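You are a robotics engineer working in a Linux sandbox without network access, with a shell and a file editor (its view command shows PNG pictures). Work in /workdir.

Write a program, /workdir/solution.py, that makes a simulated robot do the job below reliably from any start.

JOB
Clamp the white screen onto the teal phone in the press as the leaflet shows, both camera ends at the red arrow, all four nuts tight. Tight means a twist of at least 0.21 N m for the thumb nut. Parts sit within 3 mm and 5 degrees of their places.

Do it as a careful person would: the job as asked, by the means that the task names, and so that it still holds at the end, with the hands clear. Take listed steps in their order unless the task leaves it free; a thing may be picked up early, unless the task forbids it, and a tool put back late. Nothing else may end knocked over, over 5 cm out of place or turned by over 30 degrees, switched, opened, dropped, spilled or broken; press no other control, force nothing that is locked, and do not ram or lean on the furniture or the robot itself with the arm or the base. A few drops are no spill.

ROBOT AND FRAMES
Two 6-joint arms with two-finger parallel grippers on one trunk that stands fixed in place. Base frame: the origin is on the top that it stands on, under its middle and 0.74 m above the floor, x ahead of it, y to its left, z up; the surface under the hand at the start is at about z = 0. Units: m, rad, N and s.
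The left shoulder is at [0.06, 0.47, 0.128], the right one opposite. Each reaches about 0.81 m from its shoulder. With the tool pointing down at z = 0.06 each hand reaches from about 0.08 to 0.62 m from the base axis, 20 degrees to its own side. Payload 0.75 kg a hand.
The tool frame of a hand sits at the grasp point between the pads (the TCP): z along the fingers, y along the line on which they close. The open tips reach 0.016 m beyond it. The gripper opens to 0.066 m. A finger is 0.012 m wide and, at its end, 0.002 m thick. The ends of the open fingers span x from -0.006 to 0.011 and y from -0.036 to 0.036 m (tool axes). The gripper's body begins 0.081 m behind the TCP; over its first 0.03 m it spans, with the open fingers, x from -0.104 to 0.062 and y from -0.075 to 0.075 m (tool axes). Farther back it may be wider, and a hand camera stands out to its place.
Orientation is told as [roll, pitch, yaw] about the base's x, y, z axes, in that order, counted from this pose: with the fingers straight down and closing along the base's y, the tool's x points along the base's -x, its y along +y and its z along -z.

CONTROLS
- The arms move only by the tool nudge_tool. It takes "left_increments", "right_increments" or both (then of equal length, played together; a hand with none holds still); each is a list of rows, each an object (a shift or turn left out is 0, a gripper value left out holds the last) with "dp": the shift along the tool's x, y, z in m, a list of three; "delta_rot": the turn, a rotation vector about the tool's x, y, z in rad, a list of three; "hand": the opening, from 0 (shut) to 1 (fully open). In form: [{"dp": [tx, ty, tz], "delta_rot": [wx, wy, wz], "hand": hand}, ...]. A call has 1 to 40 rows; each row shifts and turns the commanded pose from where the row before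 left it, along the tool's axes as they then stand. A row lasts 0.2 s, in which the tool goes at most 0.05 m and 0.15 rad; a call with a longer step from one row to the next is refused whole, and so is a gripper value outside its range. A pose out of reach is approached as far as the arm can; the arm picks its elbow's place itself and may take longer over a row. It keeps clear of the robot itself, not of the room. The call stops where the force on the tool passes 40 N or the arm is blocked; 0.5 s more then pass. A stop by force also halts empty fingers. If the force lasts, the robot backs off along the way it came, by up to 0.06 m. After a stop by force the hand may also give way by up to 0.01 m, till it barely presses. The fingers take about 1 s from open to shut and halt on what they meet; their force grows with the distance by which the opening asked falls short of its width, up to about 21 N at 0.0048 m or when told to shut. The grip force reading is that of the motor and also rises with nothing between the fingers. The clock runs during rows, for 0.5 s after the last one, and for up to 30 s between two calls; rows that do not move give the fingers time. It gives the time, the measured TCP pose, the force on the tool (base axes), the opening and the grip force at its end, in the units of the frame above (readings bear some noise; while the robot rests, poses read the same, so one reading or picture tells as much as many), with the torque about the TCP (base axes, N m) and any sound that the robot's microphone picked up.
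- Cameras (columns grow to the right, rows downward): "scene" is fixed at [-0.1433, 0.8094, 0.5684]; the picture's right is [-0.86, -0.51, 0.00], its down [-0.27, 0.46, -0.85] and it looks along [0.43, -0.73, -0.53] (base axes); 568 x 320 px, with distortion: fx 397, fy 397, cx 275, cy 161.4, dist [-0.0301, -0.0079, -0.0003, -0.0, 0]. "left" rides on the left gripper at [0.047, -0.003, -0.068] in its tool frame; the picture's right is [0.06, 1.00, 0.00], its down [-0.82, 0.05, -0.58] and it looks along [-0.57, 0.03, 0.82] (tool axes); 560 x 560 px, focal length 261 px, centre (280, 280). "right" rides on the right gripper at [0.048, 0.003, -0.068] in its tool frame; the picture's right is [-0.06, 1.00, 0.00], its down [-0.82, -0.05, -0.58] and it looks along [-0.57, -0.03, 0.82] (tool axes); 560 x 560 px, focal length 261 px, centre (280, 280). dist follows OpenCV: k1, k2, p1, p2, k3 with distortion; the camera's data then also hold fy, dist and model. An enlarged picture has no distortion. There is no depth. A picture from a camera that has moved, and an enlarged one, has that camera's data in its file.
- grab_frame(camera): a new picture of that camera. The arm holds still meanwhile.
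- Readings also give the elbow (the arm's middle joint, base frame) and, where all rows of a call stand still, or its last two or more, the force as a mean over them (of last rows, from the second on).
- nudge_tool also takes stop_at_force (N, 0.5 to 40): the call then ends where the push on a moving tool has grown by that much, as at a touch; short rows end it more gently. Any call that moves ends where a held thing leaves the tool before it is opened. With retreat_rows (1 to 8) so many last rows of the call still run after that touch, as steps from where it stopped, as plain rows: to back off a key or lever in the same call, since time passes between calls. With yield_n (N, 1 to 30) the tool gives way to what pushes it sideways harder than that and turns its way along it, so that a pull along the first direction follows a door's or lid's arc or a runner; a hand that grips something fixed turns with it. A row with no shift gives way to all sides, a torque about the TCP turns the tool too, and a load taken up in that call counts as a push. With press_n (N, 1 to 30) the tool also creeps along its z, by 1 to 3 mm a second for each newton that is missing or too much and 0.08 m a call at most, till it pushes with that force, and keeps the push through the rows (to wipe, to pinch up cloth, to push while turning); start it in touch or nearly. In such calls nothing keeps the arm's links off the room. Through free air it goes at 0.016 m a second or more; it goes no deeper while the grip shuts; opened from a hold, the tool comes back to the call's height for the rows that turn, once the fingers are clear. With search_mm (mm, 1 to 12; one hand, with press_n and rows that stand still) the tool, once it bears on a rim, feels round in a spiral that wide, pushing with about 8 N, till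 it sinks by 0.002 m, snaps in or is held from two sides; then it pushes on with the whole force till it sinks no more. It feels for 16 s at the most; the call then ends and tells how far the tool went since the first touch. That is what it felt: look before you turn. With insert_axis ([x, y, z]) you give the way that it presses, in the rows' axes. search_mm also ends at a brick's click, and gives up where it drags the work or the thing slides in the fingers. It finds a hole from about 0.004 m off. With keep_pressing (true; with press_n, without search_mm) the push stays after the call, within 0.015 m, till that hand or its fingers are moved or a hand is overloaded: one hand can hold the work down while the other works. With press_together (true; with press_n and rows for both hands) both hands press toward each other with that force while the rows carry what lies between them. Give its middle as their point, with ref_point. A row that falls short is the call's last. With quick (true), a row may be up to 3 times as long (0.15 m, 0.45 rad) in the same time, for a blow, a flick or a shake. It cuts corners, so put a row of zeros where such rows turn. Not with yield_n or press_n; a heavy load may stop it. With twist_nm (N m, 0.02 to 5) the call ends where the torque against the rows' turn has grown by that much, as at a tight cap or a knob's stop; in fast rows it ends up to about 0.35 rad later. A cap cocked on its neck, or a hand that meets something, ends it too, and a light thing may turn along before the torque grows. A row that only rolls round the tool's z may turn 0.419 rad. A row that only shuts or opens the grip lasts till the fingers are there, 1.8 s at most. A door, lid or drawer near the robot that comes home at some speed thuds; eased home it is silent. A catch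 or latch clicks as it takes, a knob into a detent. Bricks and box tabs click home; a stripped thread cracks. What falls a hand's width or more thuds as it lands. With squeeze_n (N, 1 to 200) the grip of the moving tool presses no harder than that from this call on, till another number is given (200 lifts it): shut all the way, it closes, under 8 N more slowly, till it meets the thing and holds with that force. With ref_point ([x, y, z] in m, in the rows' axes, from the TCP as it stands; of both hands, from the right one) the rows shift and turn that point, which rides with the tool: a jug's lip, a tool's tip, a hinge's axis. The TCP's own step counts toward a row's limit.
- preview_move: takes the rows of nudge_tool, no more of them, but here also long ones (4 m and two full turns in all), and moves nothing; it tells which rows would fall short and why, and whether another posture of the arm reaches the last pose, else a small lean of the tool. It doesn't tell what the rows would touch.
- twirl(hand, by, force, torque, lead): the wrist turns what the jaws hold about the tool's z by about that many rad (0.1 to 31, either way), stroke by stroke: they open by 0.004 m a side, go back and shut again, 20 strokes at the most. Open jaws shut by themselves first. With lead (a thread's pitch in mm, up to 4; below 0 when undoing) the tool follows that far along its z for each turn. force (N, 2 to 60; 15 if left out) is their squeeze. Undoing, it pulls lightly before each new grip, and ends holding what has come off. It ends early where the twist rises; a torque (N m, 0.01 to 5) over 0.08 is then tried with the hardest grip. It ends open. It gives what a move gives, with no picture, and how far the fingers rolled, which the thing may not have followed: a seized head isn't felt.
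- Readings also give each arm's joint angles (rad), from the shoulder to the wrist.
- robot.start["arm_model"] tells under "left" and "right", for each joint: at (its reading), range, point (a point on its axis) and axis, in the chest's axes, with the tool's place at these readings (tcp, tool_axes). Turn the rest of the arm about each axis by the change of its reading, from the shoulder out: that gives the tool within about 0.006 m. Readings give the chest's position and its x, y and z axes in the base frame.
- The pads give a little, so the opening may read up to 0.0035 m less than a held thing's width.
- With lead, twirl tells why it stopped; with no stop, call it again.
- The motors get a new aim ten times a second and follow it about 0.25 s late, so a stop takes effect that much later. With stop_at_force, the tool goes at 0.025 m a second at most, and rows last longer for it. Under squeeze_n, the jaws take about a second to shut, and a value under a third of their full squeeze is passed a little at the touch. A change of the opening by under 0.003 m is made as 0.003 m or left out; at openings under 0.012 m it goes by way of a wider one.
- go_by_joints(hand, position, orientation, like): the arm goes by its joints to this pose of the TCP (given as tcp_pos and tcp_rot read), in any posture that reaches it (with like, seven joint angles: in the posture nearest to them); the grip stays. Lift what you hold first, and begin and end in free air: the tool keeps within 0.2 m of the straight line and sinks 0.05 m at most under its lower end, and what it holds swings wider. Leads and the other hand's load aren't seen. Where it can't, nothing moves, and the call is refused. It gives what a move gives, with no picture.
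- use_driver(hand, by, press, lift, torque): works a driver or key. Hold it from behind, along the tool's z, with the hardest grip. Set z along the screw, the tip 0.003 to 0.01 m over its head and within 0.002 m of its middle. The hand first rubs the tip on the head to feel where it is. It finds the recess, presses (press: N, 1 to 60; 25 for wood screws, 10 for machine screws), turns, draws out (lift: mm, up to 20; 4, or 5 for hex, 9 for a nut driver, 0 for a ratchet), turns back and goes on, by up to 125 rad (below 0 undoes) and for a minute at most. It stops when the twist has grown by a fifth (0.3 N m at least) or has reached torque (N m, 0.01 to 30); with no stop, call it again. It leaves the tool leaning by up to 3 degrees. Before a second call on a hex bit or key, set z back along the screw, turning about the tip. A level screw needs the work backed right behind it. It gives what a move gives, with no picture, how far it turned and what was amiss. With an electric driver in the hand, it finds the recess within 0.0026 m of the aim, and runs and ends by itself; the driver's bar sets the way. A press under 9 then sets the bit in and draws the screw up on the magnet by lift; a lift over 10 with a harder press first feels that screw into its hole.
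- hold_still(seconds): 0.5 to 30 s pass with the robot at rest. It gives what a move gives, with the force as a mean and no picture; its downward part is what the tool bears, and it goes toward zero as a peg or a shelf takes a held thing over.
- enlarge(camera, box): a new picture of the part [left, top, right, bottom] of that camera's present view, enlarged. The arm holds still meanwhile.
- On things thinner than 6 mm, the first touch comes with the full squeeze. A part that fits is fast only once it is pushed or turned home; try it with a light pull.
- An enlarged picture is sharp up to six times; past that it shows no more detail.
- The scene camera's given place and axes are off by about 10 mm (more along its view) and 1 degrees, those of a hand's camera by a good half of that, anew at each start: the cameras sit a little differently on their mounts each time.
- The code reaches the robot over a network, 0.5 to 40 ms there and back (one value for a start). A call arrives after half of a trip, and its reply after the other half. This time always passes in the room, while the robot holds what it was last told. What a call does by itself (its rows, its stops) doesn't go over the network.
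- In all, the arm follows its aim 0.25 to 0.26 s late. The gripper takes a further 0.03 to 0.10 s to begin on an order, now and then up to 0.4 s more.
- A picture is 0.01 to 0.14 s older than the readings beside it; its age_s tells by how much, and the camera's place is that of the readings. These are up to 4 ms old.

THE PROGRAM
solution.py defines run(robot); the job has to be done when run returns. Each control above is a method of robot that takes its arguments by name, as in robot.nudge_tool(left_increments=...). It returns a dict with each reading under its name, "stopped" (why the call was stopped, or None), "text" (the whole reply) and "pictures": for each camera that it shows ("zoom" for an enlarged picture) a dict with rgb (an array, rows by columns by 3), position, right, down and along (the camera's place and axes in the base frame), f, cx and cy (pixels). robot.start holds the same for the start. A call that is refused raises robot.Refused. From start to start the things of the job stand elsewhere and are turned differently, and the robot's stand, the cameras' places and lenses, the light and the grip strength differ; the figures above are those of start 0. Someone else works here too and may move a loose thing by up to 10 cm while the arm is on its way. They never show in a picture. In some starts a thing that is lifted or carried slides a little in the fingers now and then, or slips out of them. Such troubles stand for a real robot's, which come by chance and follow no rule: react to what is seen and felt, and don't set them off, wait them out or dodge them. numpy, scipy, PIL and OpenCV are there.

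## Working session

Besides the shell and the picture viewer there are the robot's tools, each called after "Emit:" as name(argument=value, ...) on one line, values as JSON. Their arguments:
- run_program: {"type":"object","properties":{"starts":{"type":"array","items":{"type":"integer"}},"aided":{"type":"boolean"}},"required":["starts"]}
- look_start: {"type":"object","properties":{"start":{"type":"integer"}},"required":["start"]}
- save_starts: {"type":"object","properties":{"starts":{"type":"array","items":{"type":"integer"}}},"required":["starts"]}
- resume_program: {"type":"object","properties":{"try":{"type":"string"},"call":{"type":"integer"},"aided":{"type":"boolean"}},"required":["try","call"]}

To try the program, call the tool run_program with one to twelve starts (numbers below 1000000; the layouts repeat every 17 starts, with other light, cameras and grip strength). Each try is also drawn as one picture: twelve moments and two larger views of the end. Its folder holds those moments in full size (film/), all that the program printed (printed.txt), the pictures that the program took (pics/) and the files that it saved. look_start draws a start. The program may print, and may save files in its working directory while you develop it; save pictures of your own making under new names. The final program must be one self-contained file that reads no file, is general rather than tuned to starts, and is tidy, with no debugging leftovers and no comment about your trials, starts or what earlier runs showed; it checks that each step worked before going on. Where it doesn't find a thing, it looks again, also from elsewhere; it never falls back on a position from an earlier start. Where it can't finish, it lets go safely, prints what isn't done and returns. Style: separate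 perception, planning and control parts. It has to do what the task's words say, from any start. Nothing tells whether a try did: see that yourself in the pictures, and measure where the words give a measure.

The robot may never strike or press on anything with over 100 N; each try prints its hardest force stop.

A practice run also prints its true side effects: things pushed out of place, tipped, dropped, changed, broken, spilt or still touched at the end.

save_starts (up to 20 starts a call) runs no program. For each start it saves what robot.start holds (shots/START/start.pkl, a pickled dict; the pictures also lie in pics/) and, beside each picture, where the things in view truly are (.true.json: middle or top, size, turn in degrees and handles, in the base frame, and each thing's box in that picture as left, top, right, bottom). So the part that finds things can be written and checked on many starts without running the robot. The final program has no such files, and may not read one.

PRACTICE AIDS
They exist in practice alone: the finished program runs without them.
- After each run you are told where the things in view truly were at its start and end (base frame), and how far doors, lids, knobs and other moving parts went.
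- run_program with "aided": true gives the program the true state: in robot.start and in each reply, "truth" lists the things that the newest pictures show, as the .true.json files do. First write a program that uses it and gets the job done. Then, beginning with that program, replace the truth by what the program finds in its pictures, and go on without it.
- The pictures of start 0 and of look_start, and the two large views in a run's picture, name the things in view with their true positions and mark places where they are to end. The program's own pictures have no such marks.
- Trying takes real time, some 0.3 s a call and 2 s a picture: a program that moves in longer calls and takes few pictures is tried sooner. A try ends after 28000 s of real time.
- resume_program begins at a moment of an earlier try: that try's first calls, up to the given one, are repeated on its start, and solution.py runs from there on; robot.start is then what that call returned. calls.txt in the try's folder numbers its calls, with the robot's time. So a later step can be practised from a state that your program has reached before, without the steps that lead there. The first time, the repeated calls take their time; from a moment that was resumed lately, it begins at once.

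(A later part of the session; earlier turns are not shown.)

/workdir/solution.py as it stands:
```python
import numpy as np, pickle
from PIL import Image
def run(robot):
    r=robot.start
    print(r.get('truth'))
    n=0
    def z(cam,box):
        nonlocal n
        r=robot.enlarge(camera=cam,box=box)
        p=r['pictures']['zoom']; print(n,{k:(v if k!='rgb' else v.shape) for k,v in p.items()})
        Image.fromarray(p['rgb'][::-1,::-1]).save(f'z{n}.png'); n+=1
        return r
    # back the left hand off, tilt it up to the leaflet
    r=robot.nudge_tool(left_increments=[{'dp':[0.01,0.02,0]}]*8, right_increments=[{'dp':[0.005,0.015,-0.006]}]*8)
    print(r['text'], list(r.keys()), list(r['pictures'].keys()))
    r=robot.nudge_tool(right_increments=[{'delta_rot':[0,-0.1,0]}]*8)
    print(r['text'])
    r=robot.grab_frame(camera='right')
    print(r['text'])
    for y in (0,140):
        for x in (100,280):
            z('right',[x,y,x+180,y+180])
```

Emit:
run_program(starts=[0], aided=true)

```text
start 0: the program ran to its end; ended at 5 s after 7 calls; force stops 0; side effects: none; picture: runs/003_start0/film.png
truly, at the start (base frame, m): press base middle [0.401, 0.031, 0.028], turned -96.0 degrees; silicone pad middle [0.24, 0.275, 0.013], turned -96.0 degrees; teal phone body middle [0.257, 0.424, 0.014], turned -96.0 degrees; screen bezel middle [0.328, 0.266, 0.012], turned -96.0 degrees; white touch screen middle [0.344, 0.415, 0.012], turned -96.0 degrees; yellow cushion middle [0.415, 0.256, 0.014], turned -96.0 degrees; corner block middle [0.221, 0.083, 0.012], turned -145.0 degrees; spacer sleeve middle [0.272, 0.035, 0.011], turned -32.0 degrees; corner block middle [0.426, -0.139, 0.012], turned 0.0 degrees; spacer sleeve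 middle [0.383, -0.117, 0.011], turned 126.0 degrees; corner block middle [0.192, -0.291, 0.012], turned 167.0 degrees; spacer sleeve middle [0.474, -0.109, 0.011], turned 94.0 degrees; corner block middle [0.301, -0.121, 0.012], turned -76.0 degrees; spacer sleeve middle [0.273, -0.19, 0.011], turned -159.0 degrees; pressure plate middle [0.512, -0.318, 0.02], turned 25.0 degrees; thumb nut middle [0.192, -0.071, 0.008], turned 17.0 degrees
truly, at the end (base frame, m): press base middle [0.401, 0.031, 0.028], turned -96.0 degrees; silicone pad middle [0.24, 0.275, 0.013], turned -96.0 degrees; teal phone body middle [0.257, 0.424, 0.014], turned -96.0 degrees; screen bezel middle [0.328, 0.266, 0.012], turned -96.0 degrees; white touch screen middle [0.344, 0.415, 0.012], turned -96.0 degrees; yellow cushion middle [0.415, 0.256, 0.014], turned -96.0 degrees; corner block middle [0.221, 0.083, 0.012], turned -145.0 degrees; spacer sleeve middle [0.272, 0.035, 0.011], turned -32.0 degrees; corner block middle [0.426, -0.139, 0.012], turned 0.0 degrees; spacer sleeve middle [0.383, -0.117, 0.011], turned 126.0 degrees; corner block middle [0.192, -0.291, 0.012], turned 167.0 degrees; spacer sleeve middle [0.474, -0.109, 0.011], turned 94.0 degrees; corner block middle [0.301, -0.121, 0.012], turned -76.0 degrees; spacer sleeve middle [0.273, -0.19, 0.011], turned -159.0 degrees; pressure plate middle [0.512, -0.318, 0.02], turned 25.0 degrees; thumb nut middle [0.192, -0.071, 0.008], turned 17.0 degrees
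ut the tool's z of: [1.92, -4.014]
chest position: [-0.0001, 0.0001, 0.128]
chest axes: [[1.0, 0.0, 0.0], [0.0, 1.0, 0.0], [0.0, 0.0, 1.0]] ['stopped', 'text', 'time', 'left_tcp_pos', 'left_tcp_rot', 'left_wrist_force', 'left_ft_torque', 'left_finger_gap', 'left_gripper_force', 'left_joint angles', 'left_elbow', 'right_tcp_pos', 'right_tcp_rot', 'right_wrist_force', 'right_ft_torque', 'right_finger_gap', 'right_gripper_force', 'right_joint angles', 'right_elbow', 'right hand out of reach, approached as far as the arm can', "left joints allow a turn about the tool's z of", "right joints allow a turn about the tool's z of", 'chest position', 'chest axes', 'truth', 'pictures'] []
time: 3.9
left_tcp_pos: [0.271, 0.2444, 0.2134]
left_tcp_rot: [0.014, 0.014, 0.0]
left_wrist_force: [7.3, -8.4, 4.1]
left_ft_torque: [0.19, 0.27, 0.05]
left_finger_gap: 0.066
left_gripper_force: 0.0
left_joint angles: [0.819, -0.152, 0.0, 1.791, 0.0, 1.524, 0.817]
left_elbow: [0.0689, 0.4599, 0.4339]
right_tcp_pos: [0.2982, -0.0435, 0.2758]
right_tcp_rot: [-0.042, -0.785, 0.03]
right_wrist_force: [4.4, 18.0, 5.6]
right_ft_torque: [-0.22, 0.16, -0.19]
right_finger_gap: 0.066
right_gripper_force: 0.0
right_joint angles: [1.349, 0.288, 0.0, 1.223, -0.771, 1.478, 1.349]
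right_elbow: [0.0908, -0.331, 0.399]
right joints allow a turn about the tool's z of: [1.571, -4.363]
chest position: [-0.0001, 0.0001, 0.128]
chest axes: [[1.0, 0.0, 0.0], [0.0, 1.0, 0.0], [0.0, 0.0, 1.0]]
taken
0 {'position': array([ 0.2165, -0.0402,  0.2892]), 'right': array([0.0432, 0.9989, 0.0128]), 'down': array([ 0.1677, -0.0198,  0.9857]), 'along': array([ 0.9849, -0.0405, -0.1683]), 'f': 810.9, 'cx': 560.0, 'cy': 871.1, 'age_s': 0.076, 'rgb': (560, 560, 3)}
1 {'position': array([ 0.2168, -0.0406,  0.2892]), 'right': array([0.0431, 0.999 , 0.0123]), 'down': array([ 0.165 , -0.0192,  0.9861]), 'along': array([ 0.9853, -0.0404, -0.1657]), 'f': 810.9, 'cx': 0.0, 'cy': 871.1, 'age_s': 0.077, 'rgb': (560, 560, 3)}
2 {'position': array([ 0.2168, -0.0406,  0.2892]), 'right': array([0.043 , 0.999 , 0.0123]), 'down': array([ 0.1647, -0.0192,  0.9862]), 'along': array([ 0.9854, -0.0403, -0.1654]), 'f': 810.9, 'cx': 560.0, 'cy': 435.6, 'age_s': 0.087, 'rgb': (560, 560, 3)}
3 {'position': array([ 0.2168, -0.0406,  0.2892]), 'right': array([0.0429, 0.999 , 0.0123]), 'down': array([ 0.1647, -0.0192,  0.9862]), 'along': array([ 0.9854, -0.0403, -0.1654]), 'f': 810.9, 'cx': 0.0, 'cy': 435.6, 'age_s': 0.077, 'rgb': (560, 560, 3)}
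```

```bash
cd /workdir; ls -R runs/003_start0 | head -60; cat runs/003_start0/printed.txt | cut -c1-400 | head -40; cat runs/003_start0/calls.txt
```

```text
runs/003_start0:
calls.txt
film
film.png
pics
printed.txt
solution.py
z0.png
z1.png
z2.png
z3.png

runs/003_start0/film:
00_0s.png
01_0s.png
02_0s.png
03_0s.png
04_0s.png
05_0s.png
06_5s.png
07_5s.png
08_5s.png
09_5s.png
10_5s.png
11_5s.png

runs/003_start0/pics:
000_left.json
000_left.png
000_right.json
000_right.png
000_scene.json
000_scene.png
003_right.json
003_right.png
004_zoom.json
004_zoom.png
005_zoom.json
005_zoom.png
006_zoom.json
006_zoom.png
007_zoom.json
007_zoom.png
[{'name': 'press base', 'centre': [0.401, 0.031, 0.028], 'size': [0.204, 0.128, 0.056], 'yaw': -96.0, 'tilt': 0, 'foot_top_z': [0.0, 0.056]}, {'name': 'silicone pad', 'centre': [0.24, 0.275, 0.013], 'size': [0.124, 0.058, 0.004], 'yaw': -96.0, 'tilt': 0, 'foot_top_z': [0.011, 0.015]}, {'name': 'teal phone body', 'centre': [0.257, 0.424, 0.014], 'size': [0.124, 0.058, 0.006], 'yaw': -96.0, 'tilt': 
time: 1.7
left_tcp_pos: [0.2712, 0.2436, 0.2142]
left_tcp_rot: [0.014, 0.014, 0.0]
left_wrist_force: [7.7, -7.8, 4.9]
left_ft_torque: [0.16, 0.23, 0.03]
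left_finger_gap: 0.066
left_gripper_force: 0.0
left_joint angles: [0.82, -0.15, 0.0, 1.785, 0.002, 1.524, 0.819]
left_elbow: [0.07, 0.46, 0.434]
right_tcp_pos: [0.3005, -0.0486, 0.2887]
right_tcp_rot: [-0.005, 0.005, 0.002]
right_wrist_force: [-3.7, -7.7, -3.2]
right_ft_torque: [0.21, -0.22, -0.01]
right_finger_gap: 0.066
right_gripper_force: 0.1
right_joint angles: [1.052, 0.71, 0.0, 0.248, 0.002, 2.19, 1.049]
right_elbow: [0.1801, -0.261, 0.3161]
right hand out of reach, approached as far as the arm can: row 6 (row 6: joint 5 at its end (1 is at the shoulder); short by 0.004 m and 0.0 rad)
left joints allow a turn about the tool's z of: [3.84, -2.094]
right joints allow a turn about the tool's z of: [1.92, -4.014]
chest position: [-0.0001, 0.0001, 0.128]
chest axes: [[1.0, 0.0, 0.0], [0.0, 1.0, 0.0], [0.0, 0.0, 1.0]] ['stopped', 'text', 'time', 'left_tcp_pos', 'left_tcp_rot', 'left_wrist_force', 'left_ft_torque', 'left_finger_gap', 'left_gripper_force', 'left_joint angles', 'left_elbow', 'right_tcp_pos', 'right_tcp_rot', 'right_wrist_force', 'right_ft_torque', 'right_finger_gap', 'right_gripper_force', 'right_joint angles', 'right_elbow', 'right h
time: 3.9
left_tcp_pos: [0.271, 0.2444, 0.2134]
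left_tcp_rot: [0.014, 0.014, 0.0]
left_wrist_force: [7.3, -8.4, 4.1]
left_ft_torque: [0.19, 0.27, 0.05]
left_finger_gap: 0.066
left_gripper_force: 0.0
left_joint angles: [0.819, -0.152, 0.0, 1.791, 0.0, 1.524, 0.817]
left_elbow: [0.0689, 0.4599, 0.4339]
right_tcp_pos: [0.2982, -0.0435, 0.2758]
right_tcp_rot: [-0.042, -0.785, 0.03]
right_wrist_force: [4.4, 18.0, 5.6]
right_ft_torque: [-0.22, 0.16, -0.19]
right_finger_gap: 0.066
right_gripper_force: 0.0
right_joint angles: [1.349, 0.288, 0.0, 1.223, -0.771, 1.478, 1.349]
right_elbow: [0.0908, -0.331, 0.399]
1 1.7 s nudge_tool
2 3.9 s nudge_tool
3 3.9 s grab_frame
4 3.9 s enlarge
5 4.1 s enlarge
6 4.3 s enlarge
7 4.5 s enlarge
```

View /workdir/runs/003_start0/film.png

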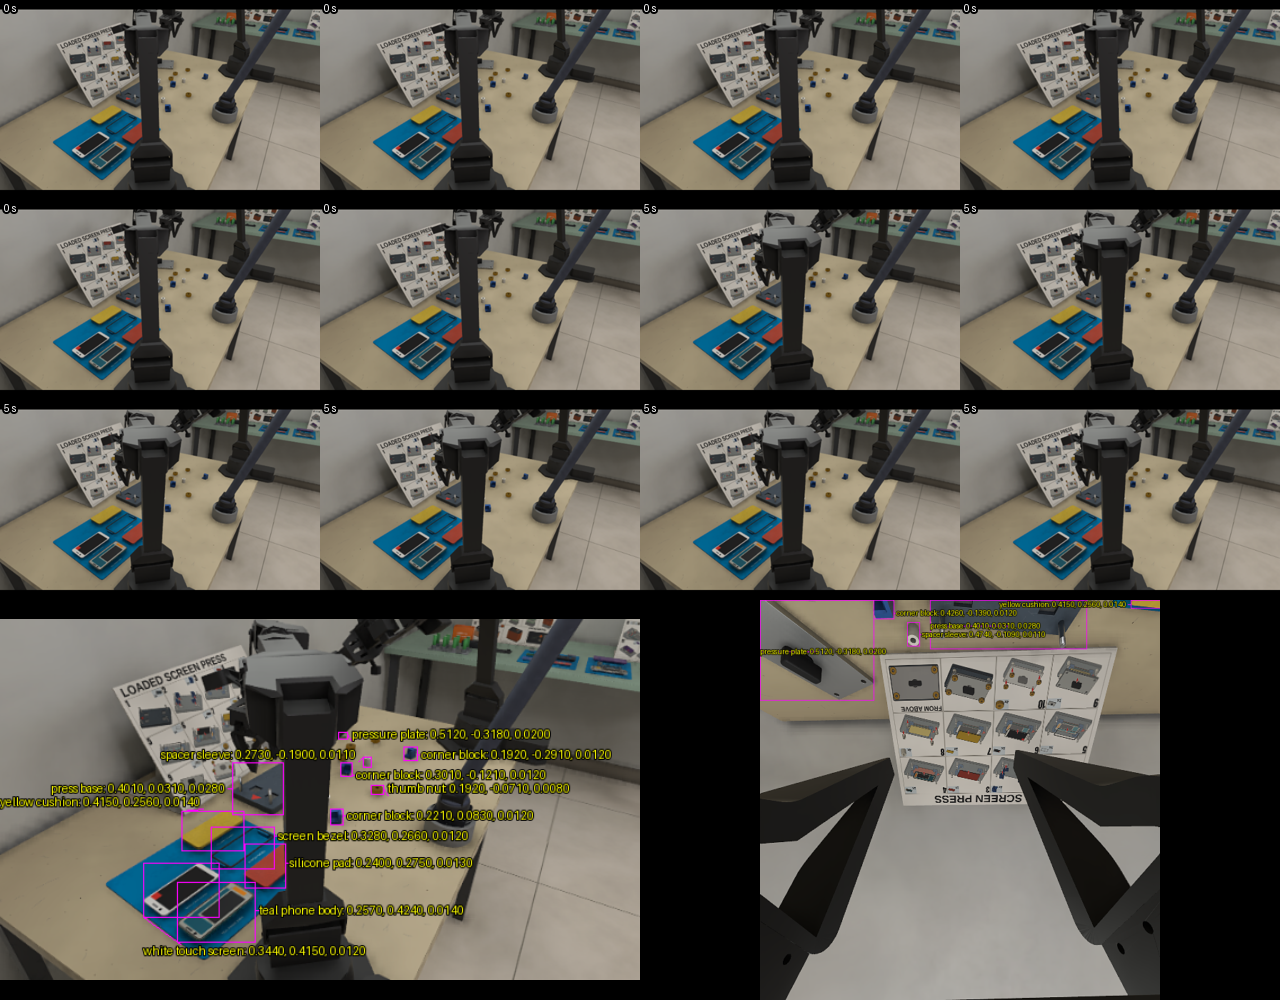

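```bash
cd /workdir/runs/003_start0; python3 -c "
from PIL import Image
import numpy as np
a=[np.array(Image.open(f'z{i}.png')) for i in range(4)]
Image.fromarray(np.vstack([np.hstack([a[3],a[2]]),np.hstack([a[1],a[0]])])).save('/workdir/tmp/a.png')"
```

```text
(no output)
```

View /workdir/tmp/a.png

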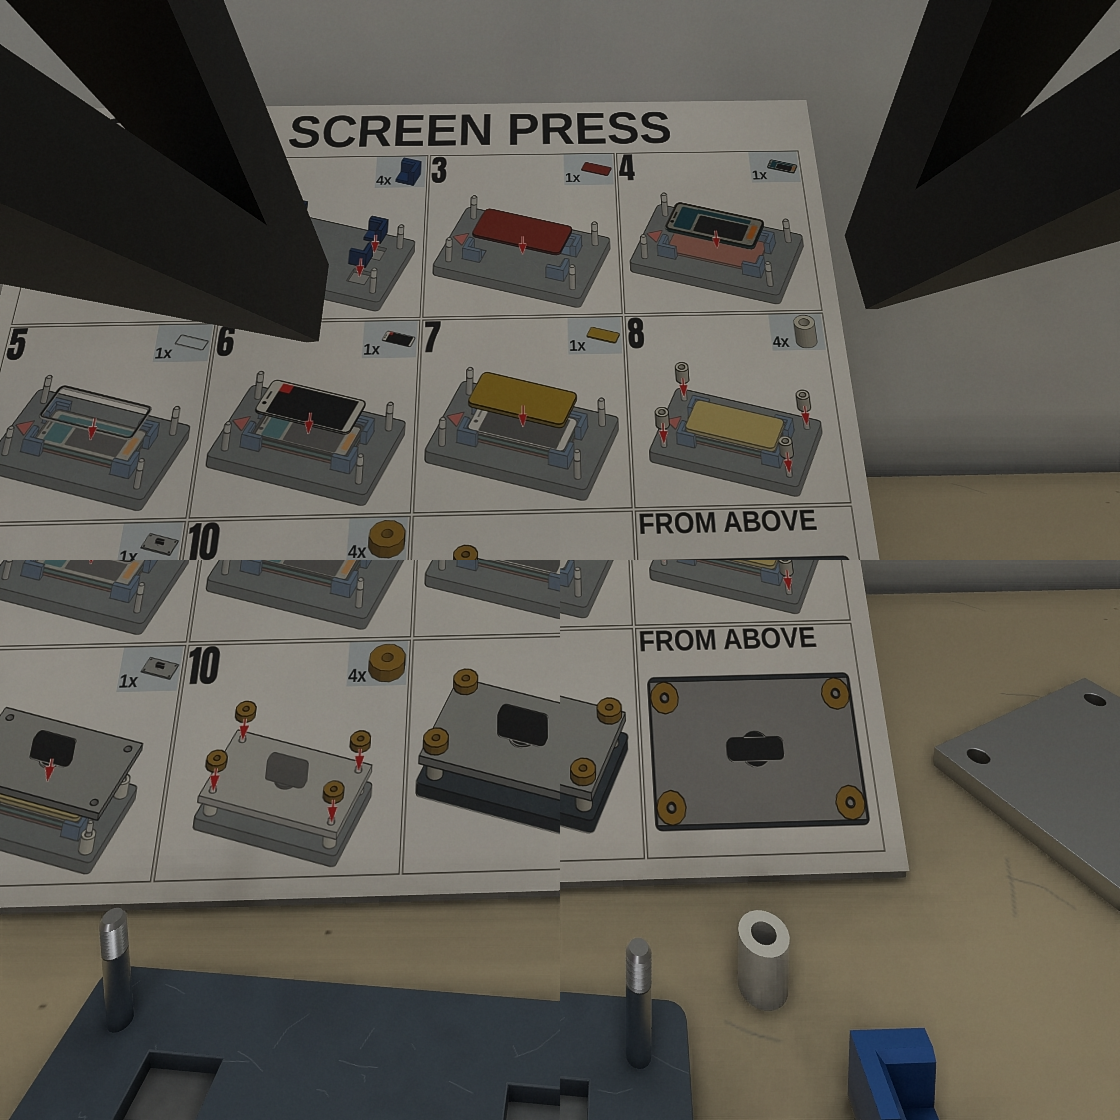

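```bash
cd /workdir; mkdir -p dev; cat > dev/lib0.py <<'E'
import numpy as np, pickle, time, cv2
from PIL import Image
from scipy.spatial.transform import Rotation as Rot
np.set_printoptions(precision=4,suppress=True,linewidth=160)
R0=np.diag([-1.,1,-1])
def rv(v): return Rot.from_rotvec(v).as_matrix()
def lg(R): return Rot.from_matrix(R).as_rotvec()
def mk(R,p):
    T=np.eye(4);T[:3,:3]=R;T[:3,3]=p;return T
def rd(r,s): return mk(Rot.from_euler('xyz',r[s+'_tcp_rot']).as_matrix()@R0,r[s+'_tcp_pos'])
def down(p,yaw=0,pitch=0,roll=0): return mk(Rot.from_euler('xyz',[roll,pitch,yaw]).as_matrix()@R0,p)
class Bot:
    def __init__(s,robot):
        s.robot=robot;s.r=robot.start;s.cmd={a:rd(s.r,a) for a in('left','right')};s.log=[];s.n=0
    def rows(s,a,T,step=0.04,rot=0.14):
        A=s.cmd[a];d=T[:3,3]-A[:3,3];w=lg(A[:3,:3].T@T[:3,:3])
        n=int(max(1,np.ceil(np.linalg.norm(d)/step),np.ceil(np.linalg.norm(w)/rot)))
        return [{'dp':((A[:3,:3]@rv(w*i/n)).T@d/n).tolist(),'delta_rot':(w/n).tolist()} for i in range(n)]
    def go(s,a,T,step=0.04,hand=None,**kw):
        rows=s.rows(a,T,step)
        if hand is not None: rows[0]['hand']=hand
        t=time.time()
        s.r=s.robot.nudge_tool(**{a+'_increments':rows},**kw); s.cmd[a]=T.copy()
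        M=rd(s.r,a)
        odd=[l for l in s.r['text'].split('\n') if 'reach' in l or 'stop' in l or 'sound' in l]
        print(a,'go',T[:3,3],'err',(M[:3,3]-T[:3,3])*1e3,np.degrees(lg(M[:3,:3]@T[:3,:3].T)).round(2),'F',s.r[a+'_wrist_force'],'t',s.r['time'],'real %.2f'%(time.time()-t),s.r['stopped'] or '',odd or '')
        if odd or s.r['stopped']: s.cmd[a]=M
        return s.r
    def hand(s,a,v,**kw):
        s.r=s.robot.nudge_tool(**{a+'_increments':[{'hand':v}]},**kw)
        print(a,'hand',v,s.r[a+'_finger_gap'],s.r[a+'_gripper_force'],s.r['time'])
    def pic(s,a,box=None,tag=''):
        t=time.time()
        r=s.robot.grab_frame(camera=a) if box is None else s.robot.enlarge(camera=a,box=[int(b) for b in box])
        p=r['pictures'][a if box is None else 'zoom']
        s.log.append(dict(pic=p,arm=a,tag=tag,box=box,r={k:v for k,v in s.r.items() if k!='pictures'},truth=r.get('truth'),keys={k:v for k,v in r.items() if k!='pictures'}))
        print('pic',len(s.log)-1,tag,box,'real %.2f'%(time.time()-t))
        return p
    def save(s): pickle.dump(s.log,open('log.pkl','wb'))
def proj(p,X):
    d=np.asarray(X)-p['position'];z=d@p['along']
    return np.stack([p['f']*(d@p['right'])/z+p['cx'],p['f']*(d@p['down'])/z+p['cy']],-1)
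def things(r,name): return [t for t in r['truth'] if t['name']==name]
E
cat > dev/e1.py <<'E'
def run(robot):
    b=Bot(robot); S=robot.start
    base=np.array(things(S,'press base')[0]['centre'])
    # left: base from several sides
    b.go('right',down([0.25,-0.3,0.2]))
    for k,(dp,yaw,pitch) in enumerate([([0,0,0.12],0,0.3),([-0.02,0.04,0.09],-1.0,0.0),([-0.03,0.06,0.07],-1.5,-0.3),([0.0,0.04,0.15],-0.8,0.45)]):
        b.go('left',down(base+dp,yaw,pitch)); p=b.pic('left',tag='base')
    b.go('left',down([0.3,0.25,0.15]))
    for name in ['silicone pad','screen bezel','yellow cushion','white touch screen','teal phone body']:
        c=np.array(things(S,name)[0]['centre'])
        b.go('left',down(c+[-0.01,0,0.08],-0.1,0.1)); p=b.pic('left',tag=name)
    b.go('left',down([0.2,0.3,0.1],-0.1,-0.2))
    b.go('left',down([0.22,0.33,0.045],-0.1,-0.55)); p=b.pic('left',tag='low')
    b.pic('left',[140,60,420,340])
    b.go('left',down([0.25,0.3,0.15]))
    for c in [[0.301,-0.121,0.012],[0.273,-0.19,0.011],[0.192,-0.071,0.008],[0.512,-0.318,0.06]]:
        c=np.array(c)
        b.go('right',down(c+[0,0,0.1],0.5))
        b.go('right',down(c+[0,0,0.045],0.5)); p=b.pic('right',tag='small')
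        u=proj(p,c); 
        if c[2]<0.05: b.pic('right',[max(0,u[0]-70),max(0,u[1]-70),max(0,u[0]-70)+140,max(0,u[1]-70)+140])
        b.go('right',down(c+[0,0,0.1],0.5))
    b.save()
E
cat dev/lib0.py dev/e1.py > solution.py
```

```text
(no output)
```

Emit:
run_program(starts=[0], aided=true)

```text
start 0: the program ran to its end; ended at 35 s after 44 calls; force stops 0; side effects: none; picture: runs/004_start0/film.png
truly, at the start (base frame, m): press base middle [0.401, 0.031, 0.028], turned -96.0 degrees; silicone pad middle [0.24, 0.275, 0.013], turned -96.0 degrees; teal phone body middle [0.257, 0.424, 0.014], turned -96.0 degrees; screen bezel middle [0.328, 0.266, 0.012], turned -96.0 degrees; white touch screen middle [0.344, 0.415, 0.012], turned -96.0 degrees; yellow cushion middle [0.415, 0.256, 0.014], turned -96.0 degrees; corner block middle [0.221, 0.083, 0.012], turned -145.0 degrees; spacer sleeve middle [0.272, 0.035, 0.011], turned -32.0 degrees; corner block middle [0.426, -0.139, 0.012], turned 0.0 degrees; spacer sleeve middle [0.383, -0.117, 0.011], turned 126.0 degrees; corner block middle [0.192, -0.291, 0.012], turned 167.0 degrees; spacer sleeve middle [0.474, -0.109, 0.011], turned 94.0 degrees; corner block middle [0.301, -0.121, 0.012], turned -76.0 degrees; spacer sleeve middle [0.273, -0.19, 0.011], turned -159.0 degrees; pressure plate middle [0.512, -0.318, 0.02], turned 25.0 degrees; thumb nut middle [0.192, -0.071, 0.008], turned 17.0 degrees
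truly, at the end (base frame, m): press base middle [0.401, 0.031, 0.028], turned -96.0 degrees; silicone pad middle [0.24, 0.275, 0.013], turned -96.0 degrees; teal phone body middle [0.257, 0.424, 0.014], turned -96.0 degrees; screen bezel middle [0.328, 0.266, 0.012], turned -96.0 degrees; white touch screen middle [0.344, 0.415, 0.012], turned -96.0 degrees; yellow cushion middle [0.415, 0.256, 0.014], turned -96.0 degrees; corner block middle [0.426, -0.139, 0.012], turned 0.0 degrees; corner block middle [0.192, -0.291, 0.012], turned 167.0 degrees; spacer sleeve middle [0.474, -0.109, 0.011], turned 94.0 degrees; pressure plate middle [0.512, -0.318, 0.02], turned 25.0 degrees; thumb nut middle [0.192, -0.071, 0.008], turned 17.0 degrees; phone parts rest middle [0.332, 0.341, 0.006], turned -96.0 degrees; press leaflet middle [0.609, 0.029, 0.133], turned -90.0 degrees
.8 14.1] [1.11 1.96 0.12] F [10.4, -2.8, 0.5] t 15.9 real 0.81  
pic 7 white touch screen None real 0.47
left go [0.247 0.424 0.094] err [-3.8  8.4 17.8] [1.09 1.16 0.12] F [9.7, 0.2, -0.8] t 17.0 real 0.63  
pic 8 teal phone body None real 0.82
left go [0.2 0.3 0.1] err [-8.3 12.  15. ] [1.31 1.19 0.34] F [-4.2, 6.7, -2.1] t 18.4 real 0.70  
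left go [0.22  0.33  0.045] err [-6.6  7.8 17.7] [1.28 0.97 0.82] F [3.2, -5.3, 1.5] t 19.5 real 0.63  
pic 9 low None real 0.47
pic 10  [140, 60, 420, 340] real 0.50
left go [0.25 0.3  0.15] err [-7.5  8.3 15.3] [ 1.2   0.29 -0.12] F [-6.9, 4.1, -2.9] t 20.9 real 0.70  
right go [ 0.301 -0.121  0.112] err [-1.5 -5.1  2.9] [ 0.14 -0.25 -0.46] F [-6.4, -10.7, -1.3] t 22.6 real 0.91  
right go [ 0.301 -0.121  0.057] err [2.3 1.6 8.6] [ 0.66 -0.62 -0.17] F [1.3, 2.2, 4.7] t 23.5 real 0.65  
pic 11 small None real 0.41
pic 12  [np.float64(208.60707287568874), np.float64(140.57333349214468), np.float64(348.60707287568874), np.float64(280.5733334921447)] real 0.36
right go [ 0.301 -0.121  0.112] err [ -0.3  -1.8 -13.6] [-1.18  0.73 -0.05] F [0.1, -0.1, -7.4] t 24.5 real 0.48  
right go [ 0.273 -0.19   0.111] err [ 0.1  3.7 -5.9] [-0.63  0.31  0.17] F [6.1, 10.0, 0.8] t 25.4 real 0.54  
right go [ 0.273 -0.19   0.056] err [0.6 2.6 5.5] [ 0.72 -0.72  0.17] F [0.5, 2.4, 5.2] t 26.4 real 0.51  
pic 13 small None real 0.49
pic 14  [np.float64(204.8424752300591), np.float64(144.53918727153348), np.float64(344.8424752300591), np.float64(284.5391872715335)] real 0.33
right go [ 0.273 -0.19   0.111] err [ -1.9  -3.1 -11. ] [-0.84  0.46  0.18] F [-2.1, 0.5, -6.1] t 27.3 real 0.48  
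right go [ 0.192 -0.071  0.108] err [ 4.  -3.6  1.4] [ 0.4  -0.5   0.06] F [-4.5, -12.3, -3.3] t 28.7 real 0.62  
right go [ 0.192 -0.071  0.053] err [4.2 1.3 7.8] [ 0.79 -0.61  0.06] F [1.5, 2.4, 5.6] t 29.6 real 0.64  
pic 15 small None real 0.38
pic 16  [np.float64(210.87830731839603), np.float64(137.3000885386263), np.float64(350.878307318396), np.float64(277.3000885386263)] real 0.31
right go [ 0.192 -0.071  0.108] err [  1.6  -1.2 -14.1] [-1.44  0.13  0.07] F [0.6, 0.3, -7.3] t 30.6 real 0.53  
right go [ 0.512 -0.318  0.16 ] err [-4.8  0.8  3.4] [ 0.64 -0.1   0.06] F [-14.3, -4.5, -4.8] t 33.3 real 1.33  
right go [ 0.512 -0.318  0.105] err [-0.5  1.8  8.8] [ 0.78 -0.36  0.06] F [2.6, 0.5, 4.9] t 34.2 real 0.49  
pic 17 small None real 0.52
right go [ 0.512 -0.318  0.16 ] err [-1.4  1.2 -9.4] [0.21 1.29 0.16] F [-5.8, -0.8, -6.2] t 35.2 real 0.46
```

```bash
cd /workdir; head -24 runs/004_start0/printed.txt | cut -c1-250; cat > tmp/m.py <<'E'
import pickle,sys,numpy as np,cv2
from PIL import Image
log=pickle.load(open(sys.argv[1]+'/log.pkl','rb'))
idx=[int(a) for a in sys.argv[3:]]; nc=int(sys.argv[2])
ims=[]
for i in idx:
    im=np.ascontiguousarray(log[i]['pic']['rgb'][::-1,::-1]); im=cv2.resize(im,(560,560)) if im.shape[:2]!=(560,560) else im
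    cv2.putText(im,str(i),(5,25),0,0.8,(255,0,0),2); ims.append(im)
while len(ims)%nc: ims.append(ims[0]*0)
Image.fromarray(np.vstack([np.hstack(ims[i:i+nc]) for i in range(0,len(ims),nc)])).save('/workdir/tmp/a.png')
E
python3 tmp/m.py runs/004_start0 3 0 1 2 3 4 5 6 7 8; cp tmp/a.png tmp/b.png; python3 tmp/m.py runs/004_start0 3 9 10 11 12 14 16 17 13 15
```

```text
right go [ 0.25 -0.3   0.2 ] err [0.4 3.8 0.3] [-0.11  0.4  -0.11] F [6.4, 6.7, 4.6] t 1.6 real 0.91  
left go [0.401 0.031 0.148] err [-15.8  20.   20.4] [-0.68 -4.41 -0.11] F [-10.1, 10.7, -2.9] t 2.9 real 0.77  ['left hand out of reach, approached as far as the arm can: row 4 (row 4: the arm is stretched; short by 0.031 m and 0.07 rad)']
pic 0 base None real 0.62
left go [0.381 0.071 0.118] err [  0.    2.5 -19.3] [2.04 1.8  0.52] F [13.8, -16.1, 1.2] t 5.0 real 1.14  
pic 1 base None real 0.61
left go [0.371 0.091 0.098] err [ -1.2   2.9 -15.7] [2.19 1.44 0.15] F [11.0, -11.3, -1.1] t 6.6 real 0.81  
pic 2 base None real 0.46
left go [0.401 0.071 0.178] err [ -3.2   2.9 -31.8] [-11.76  -5.5  -10.05] F [-5.5, 7.0, -7.7] t 8.6 real 1.02  ['left hand out of reach, approached as far as the arm can: row 7 (row 7: joint 5 at its end (1 is at the shoulder); short by 0.012 m and 
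pic 3 base None real 0.42
left go [0.3  0.25 0.15] err [-5.8  4.4  8.3] [ 2.13  1.88 -0.44] F [7.9, -8.1, 2.2] t 10.9 real 1.22  
left go [0.23  0.275 0.093] err [-4.   6.3 14.1] [1.85 1.38 0.26] F [8.4, -6.3, 1.0] t 12.0 real 0.75  
pic 4 silicone pad None real 0.44
left go [0.318 0.266 0.092] err [-10.6   6.4  14.1] [1.17 0.86 0.11] F [-7.1, 5.4, -2.6] t 13.2 real 0.54  
pic 5 screen bezel None real 0.36
left go [0.405 0.256 0.094] err [-10.4   6.4  11.7] [1.18 0.98 0.11] F [-9.9, 5.4, -3.4] t 14.3 real 0.59  
pic 6 yellow cushion None real 0.41
left go [0.334 0.415 0.092] err [-4.7  6.8 14.1] [1.11 1.96 0.12] F [10.4, -2.8, 0.5] t 15.9 real 0.81  
pic 7 white touch screen None real 0.47
left go [0.247 0.424 0.094] err [-3.8  8.4 17.8] [1.09 1.16 0.12] F [9.7, 0.2, -0.8] t 17.0 real 0.63  
pic 8 teal phone body None real 0.82
left go [0.2 0.3 0.1] err [-8.3 12.  15. ] [1.31 1.19 0.34] F [-4.2, 6.7, -2.1] t 18.4 real 0.70  
left go [0.22  0.33  0.045] err [-6.6  7.8 17.7] [1.28 0.97 0.82] F [3.2, -5.3, 1.5] t 19.5 real 0.63  
pic 9 low None real 0.47
pic 10  [140, 60, 420, 340] real 0.50
```

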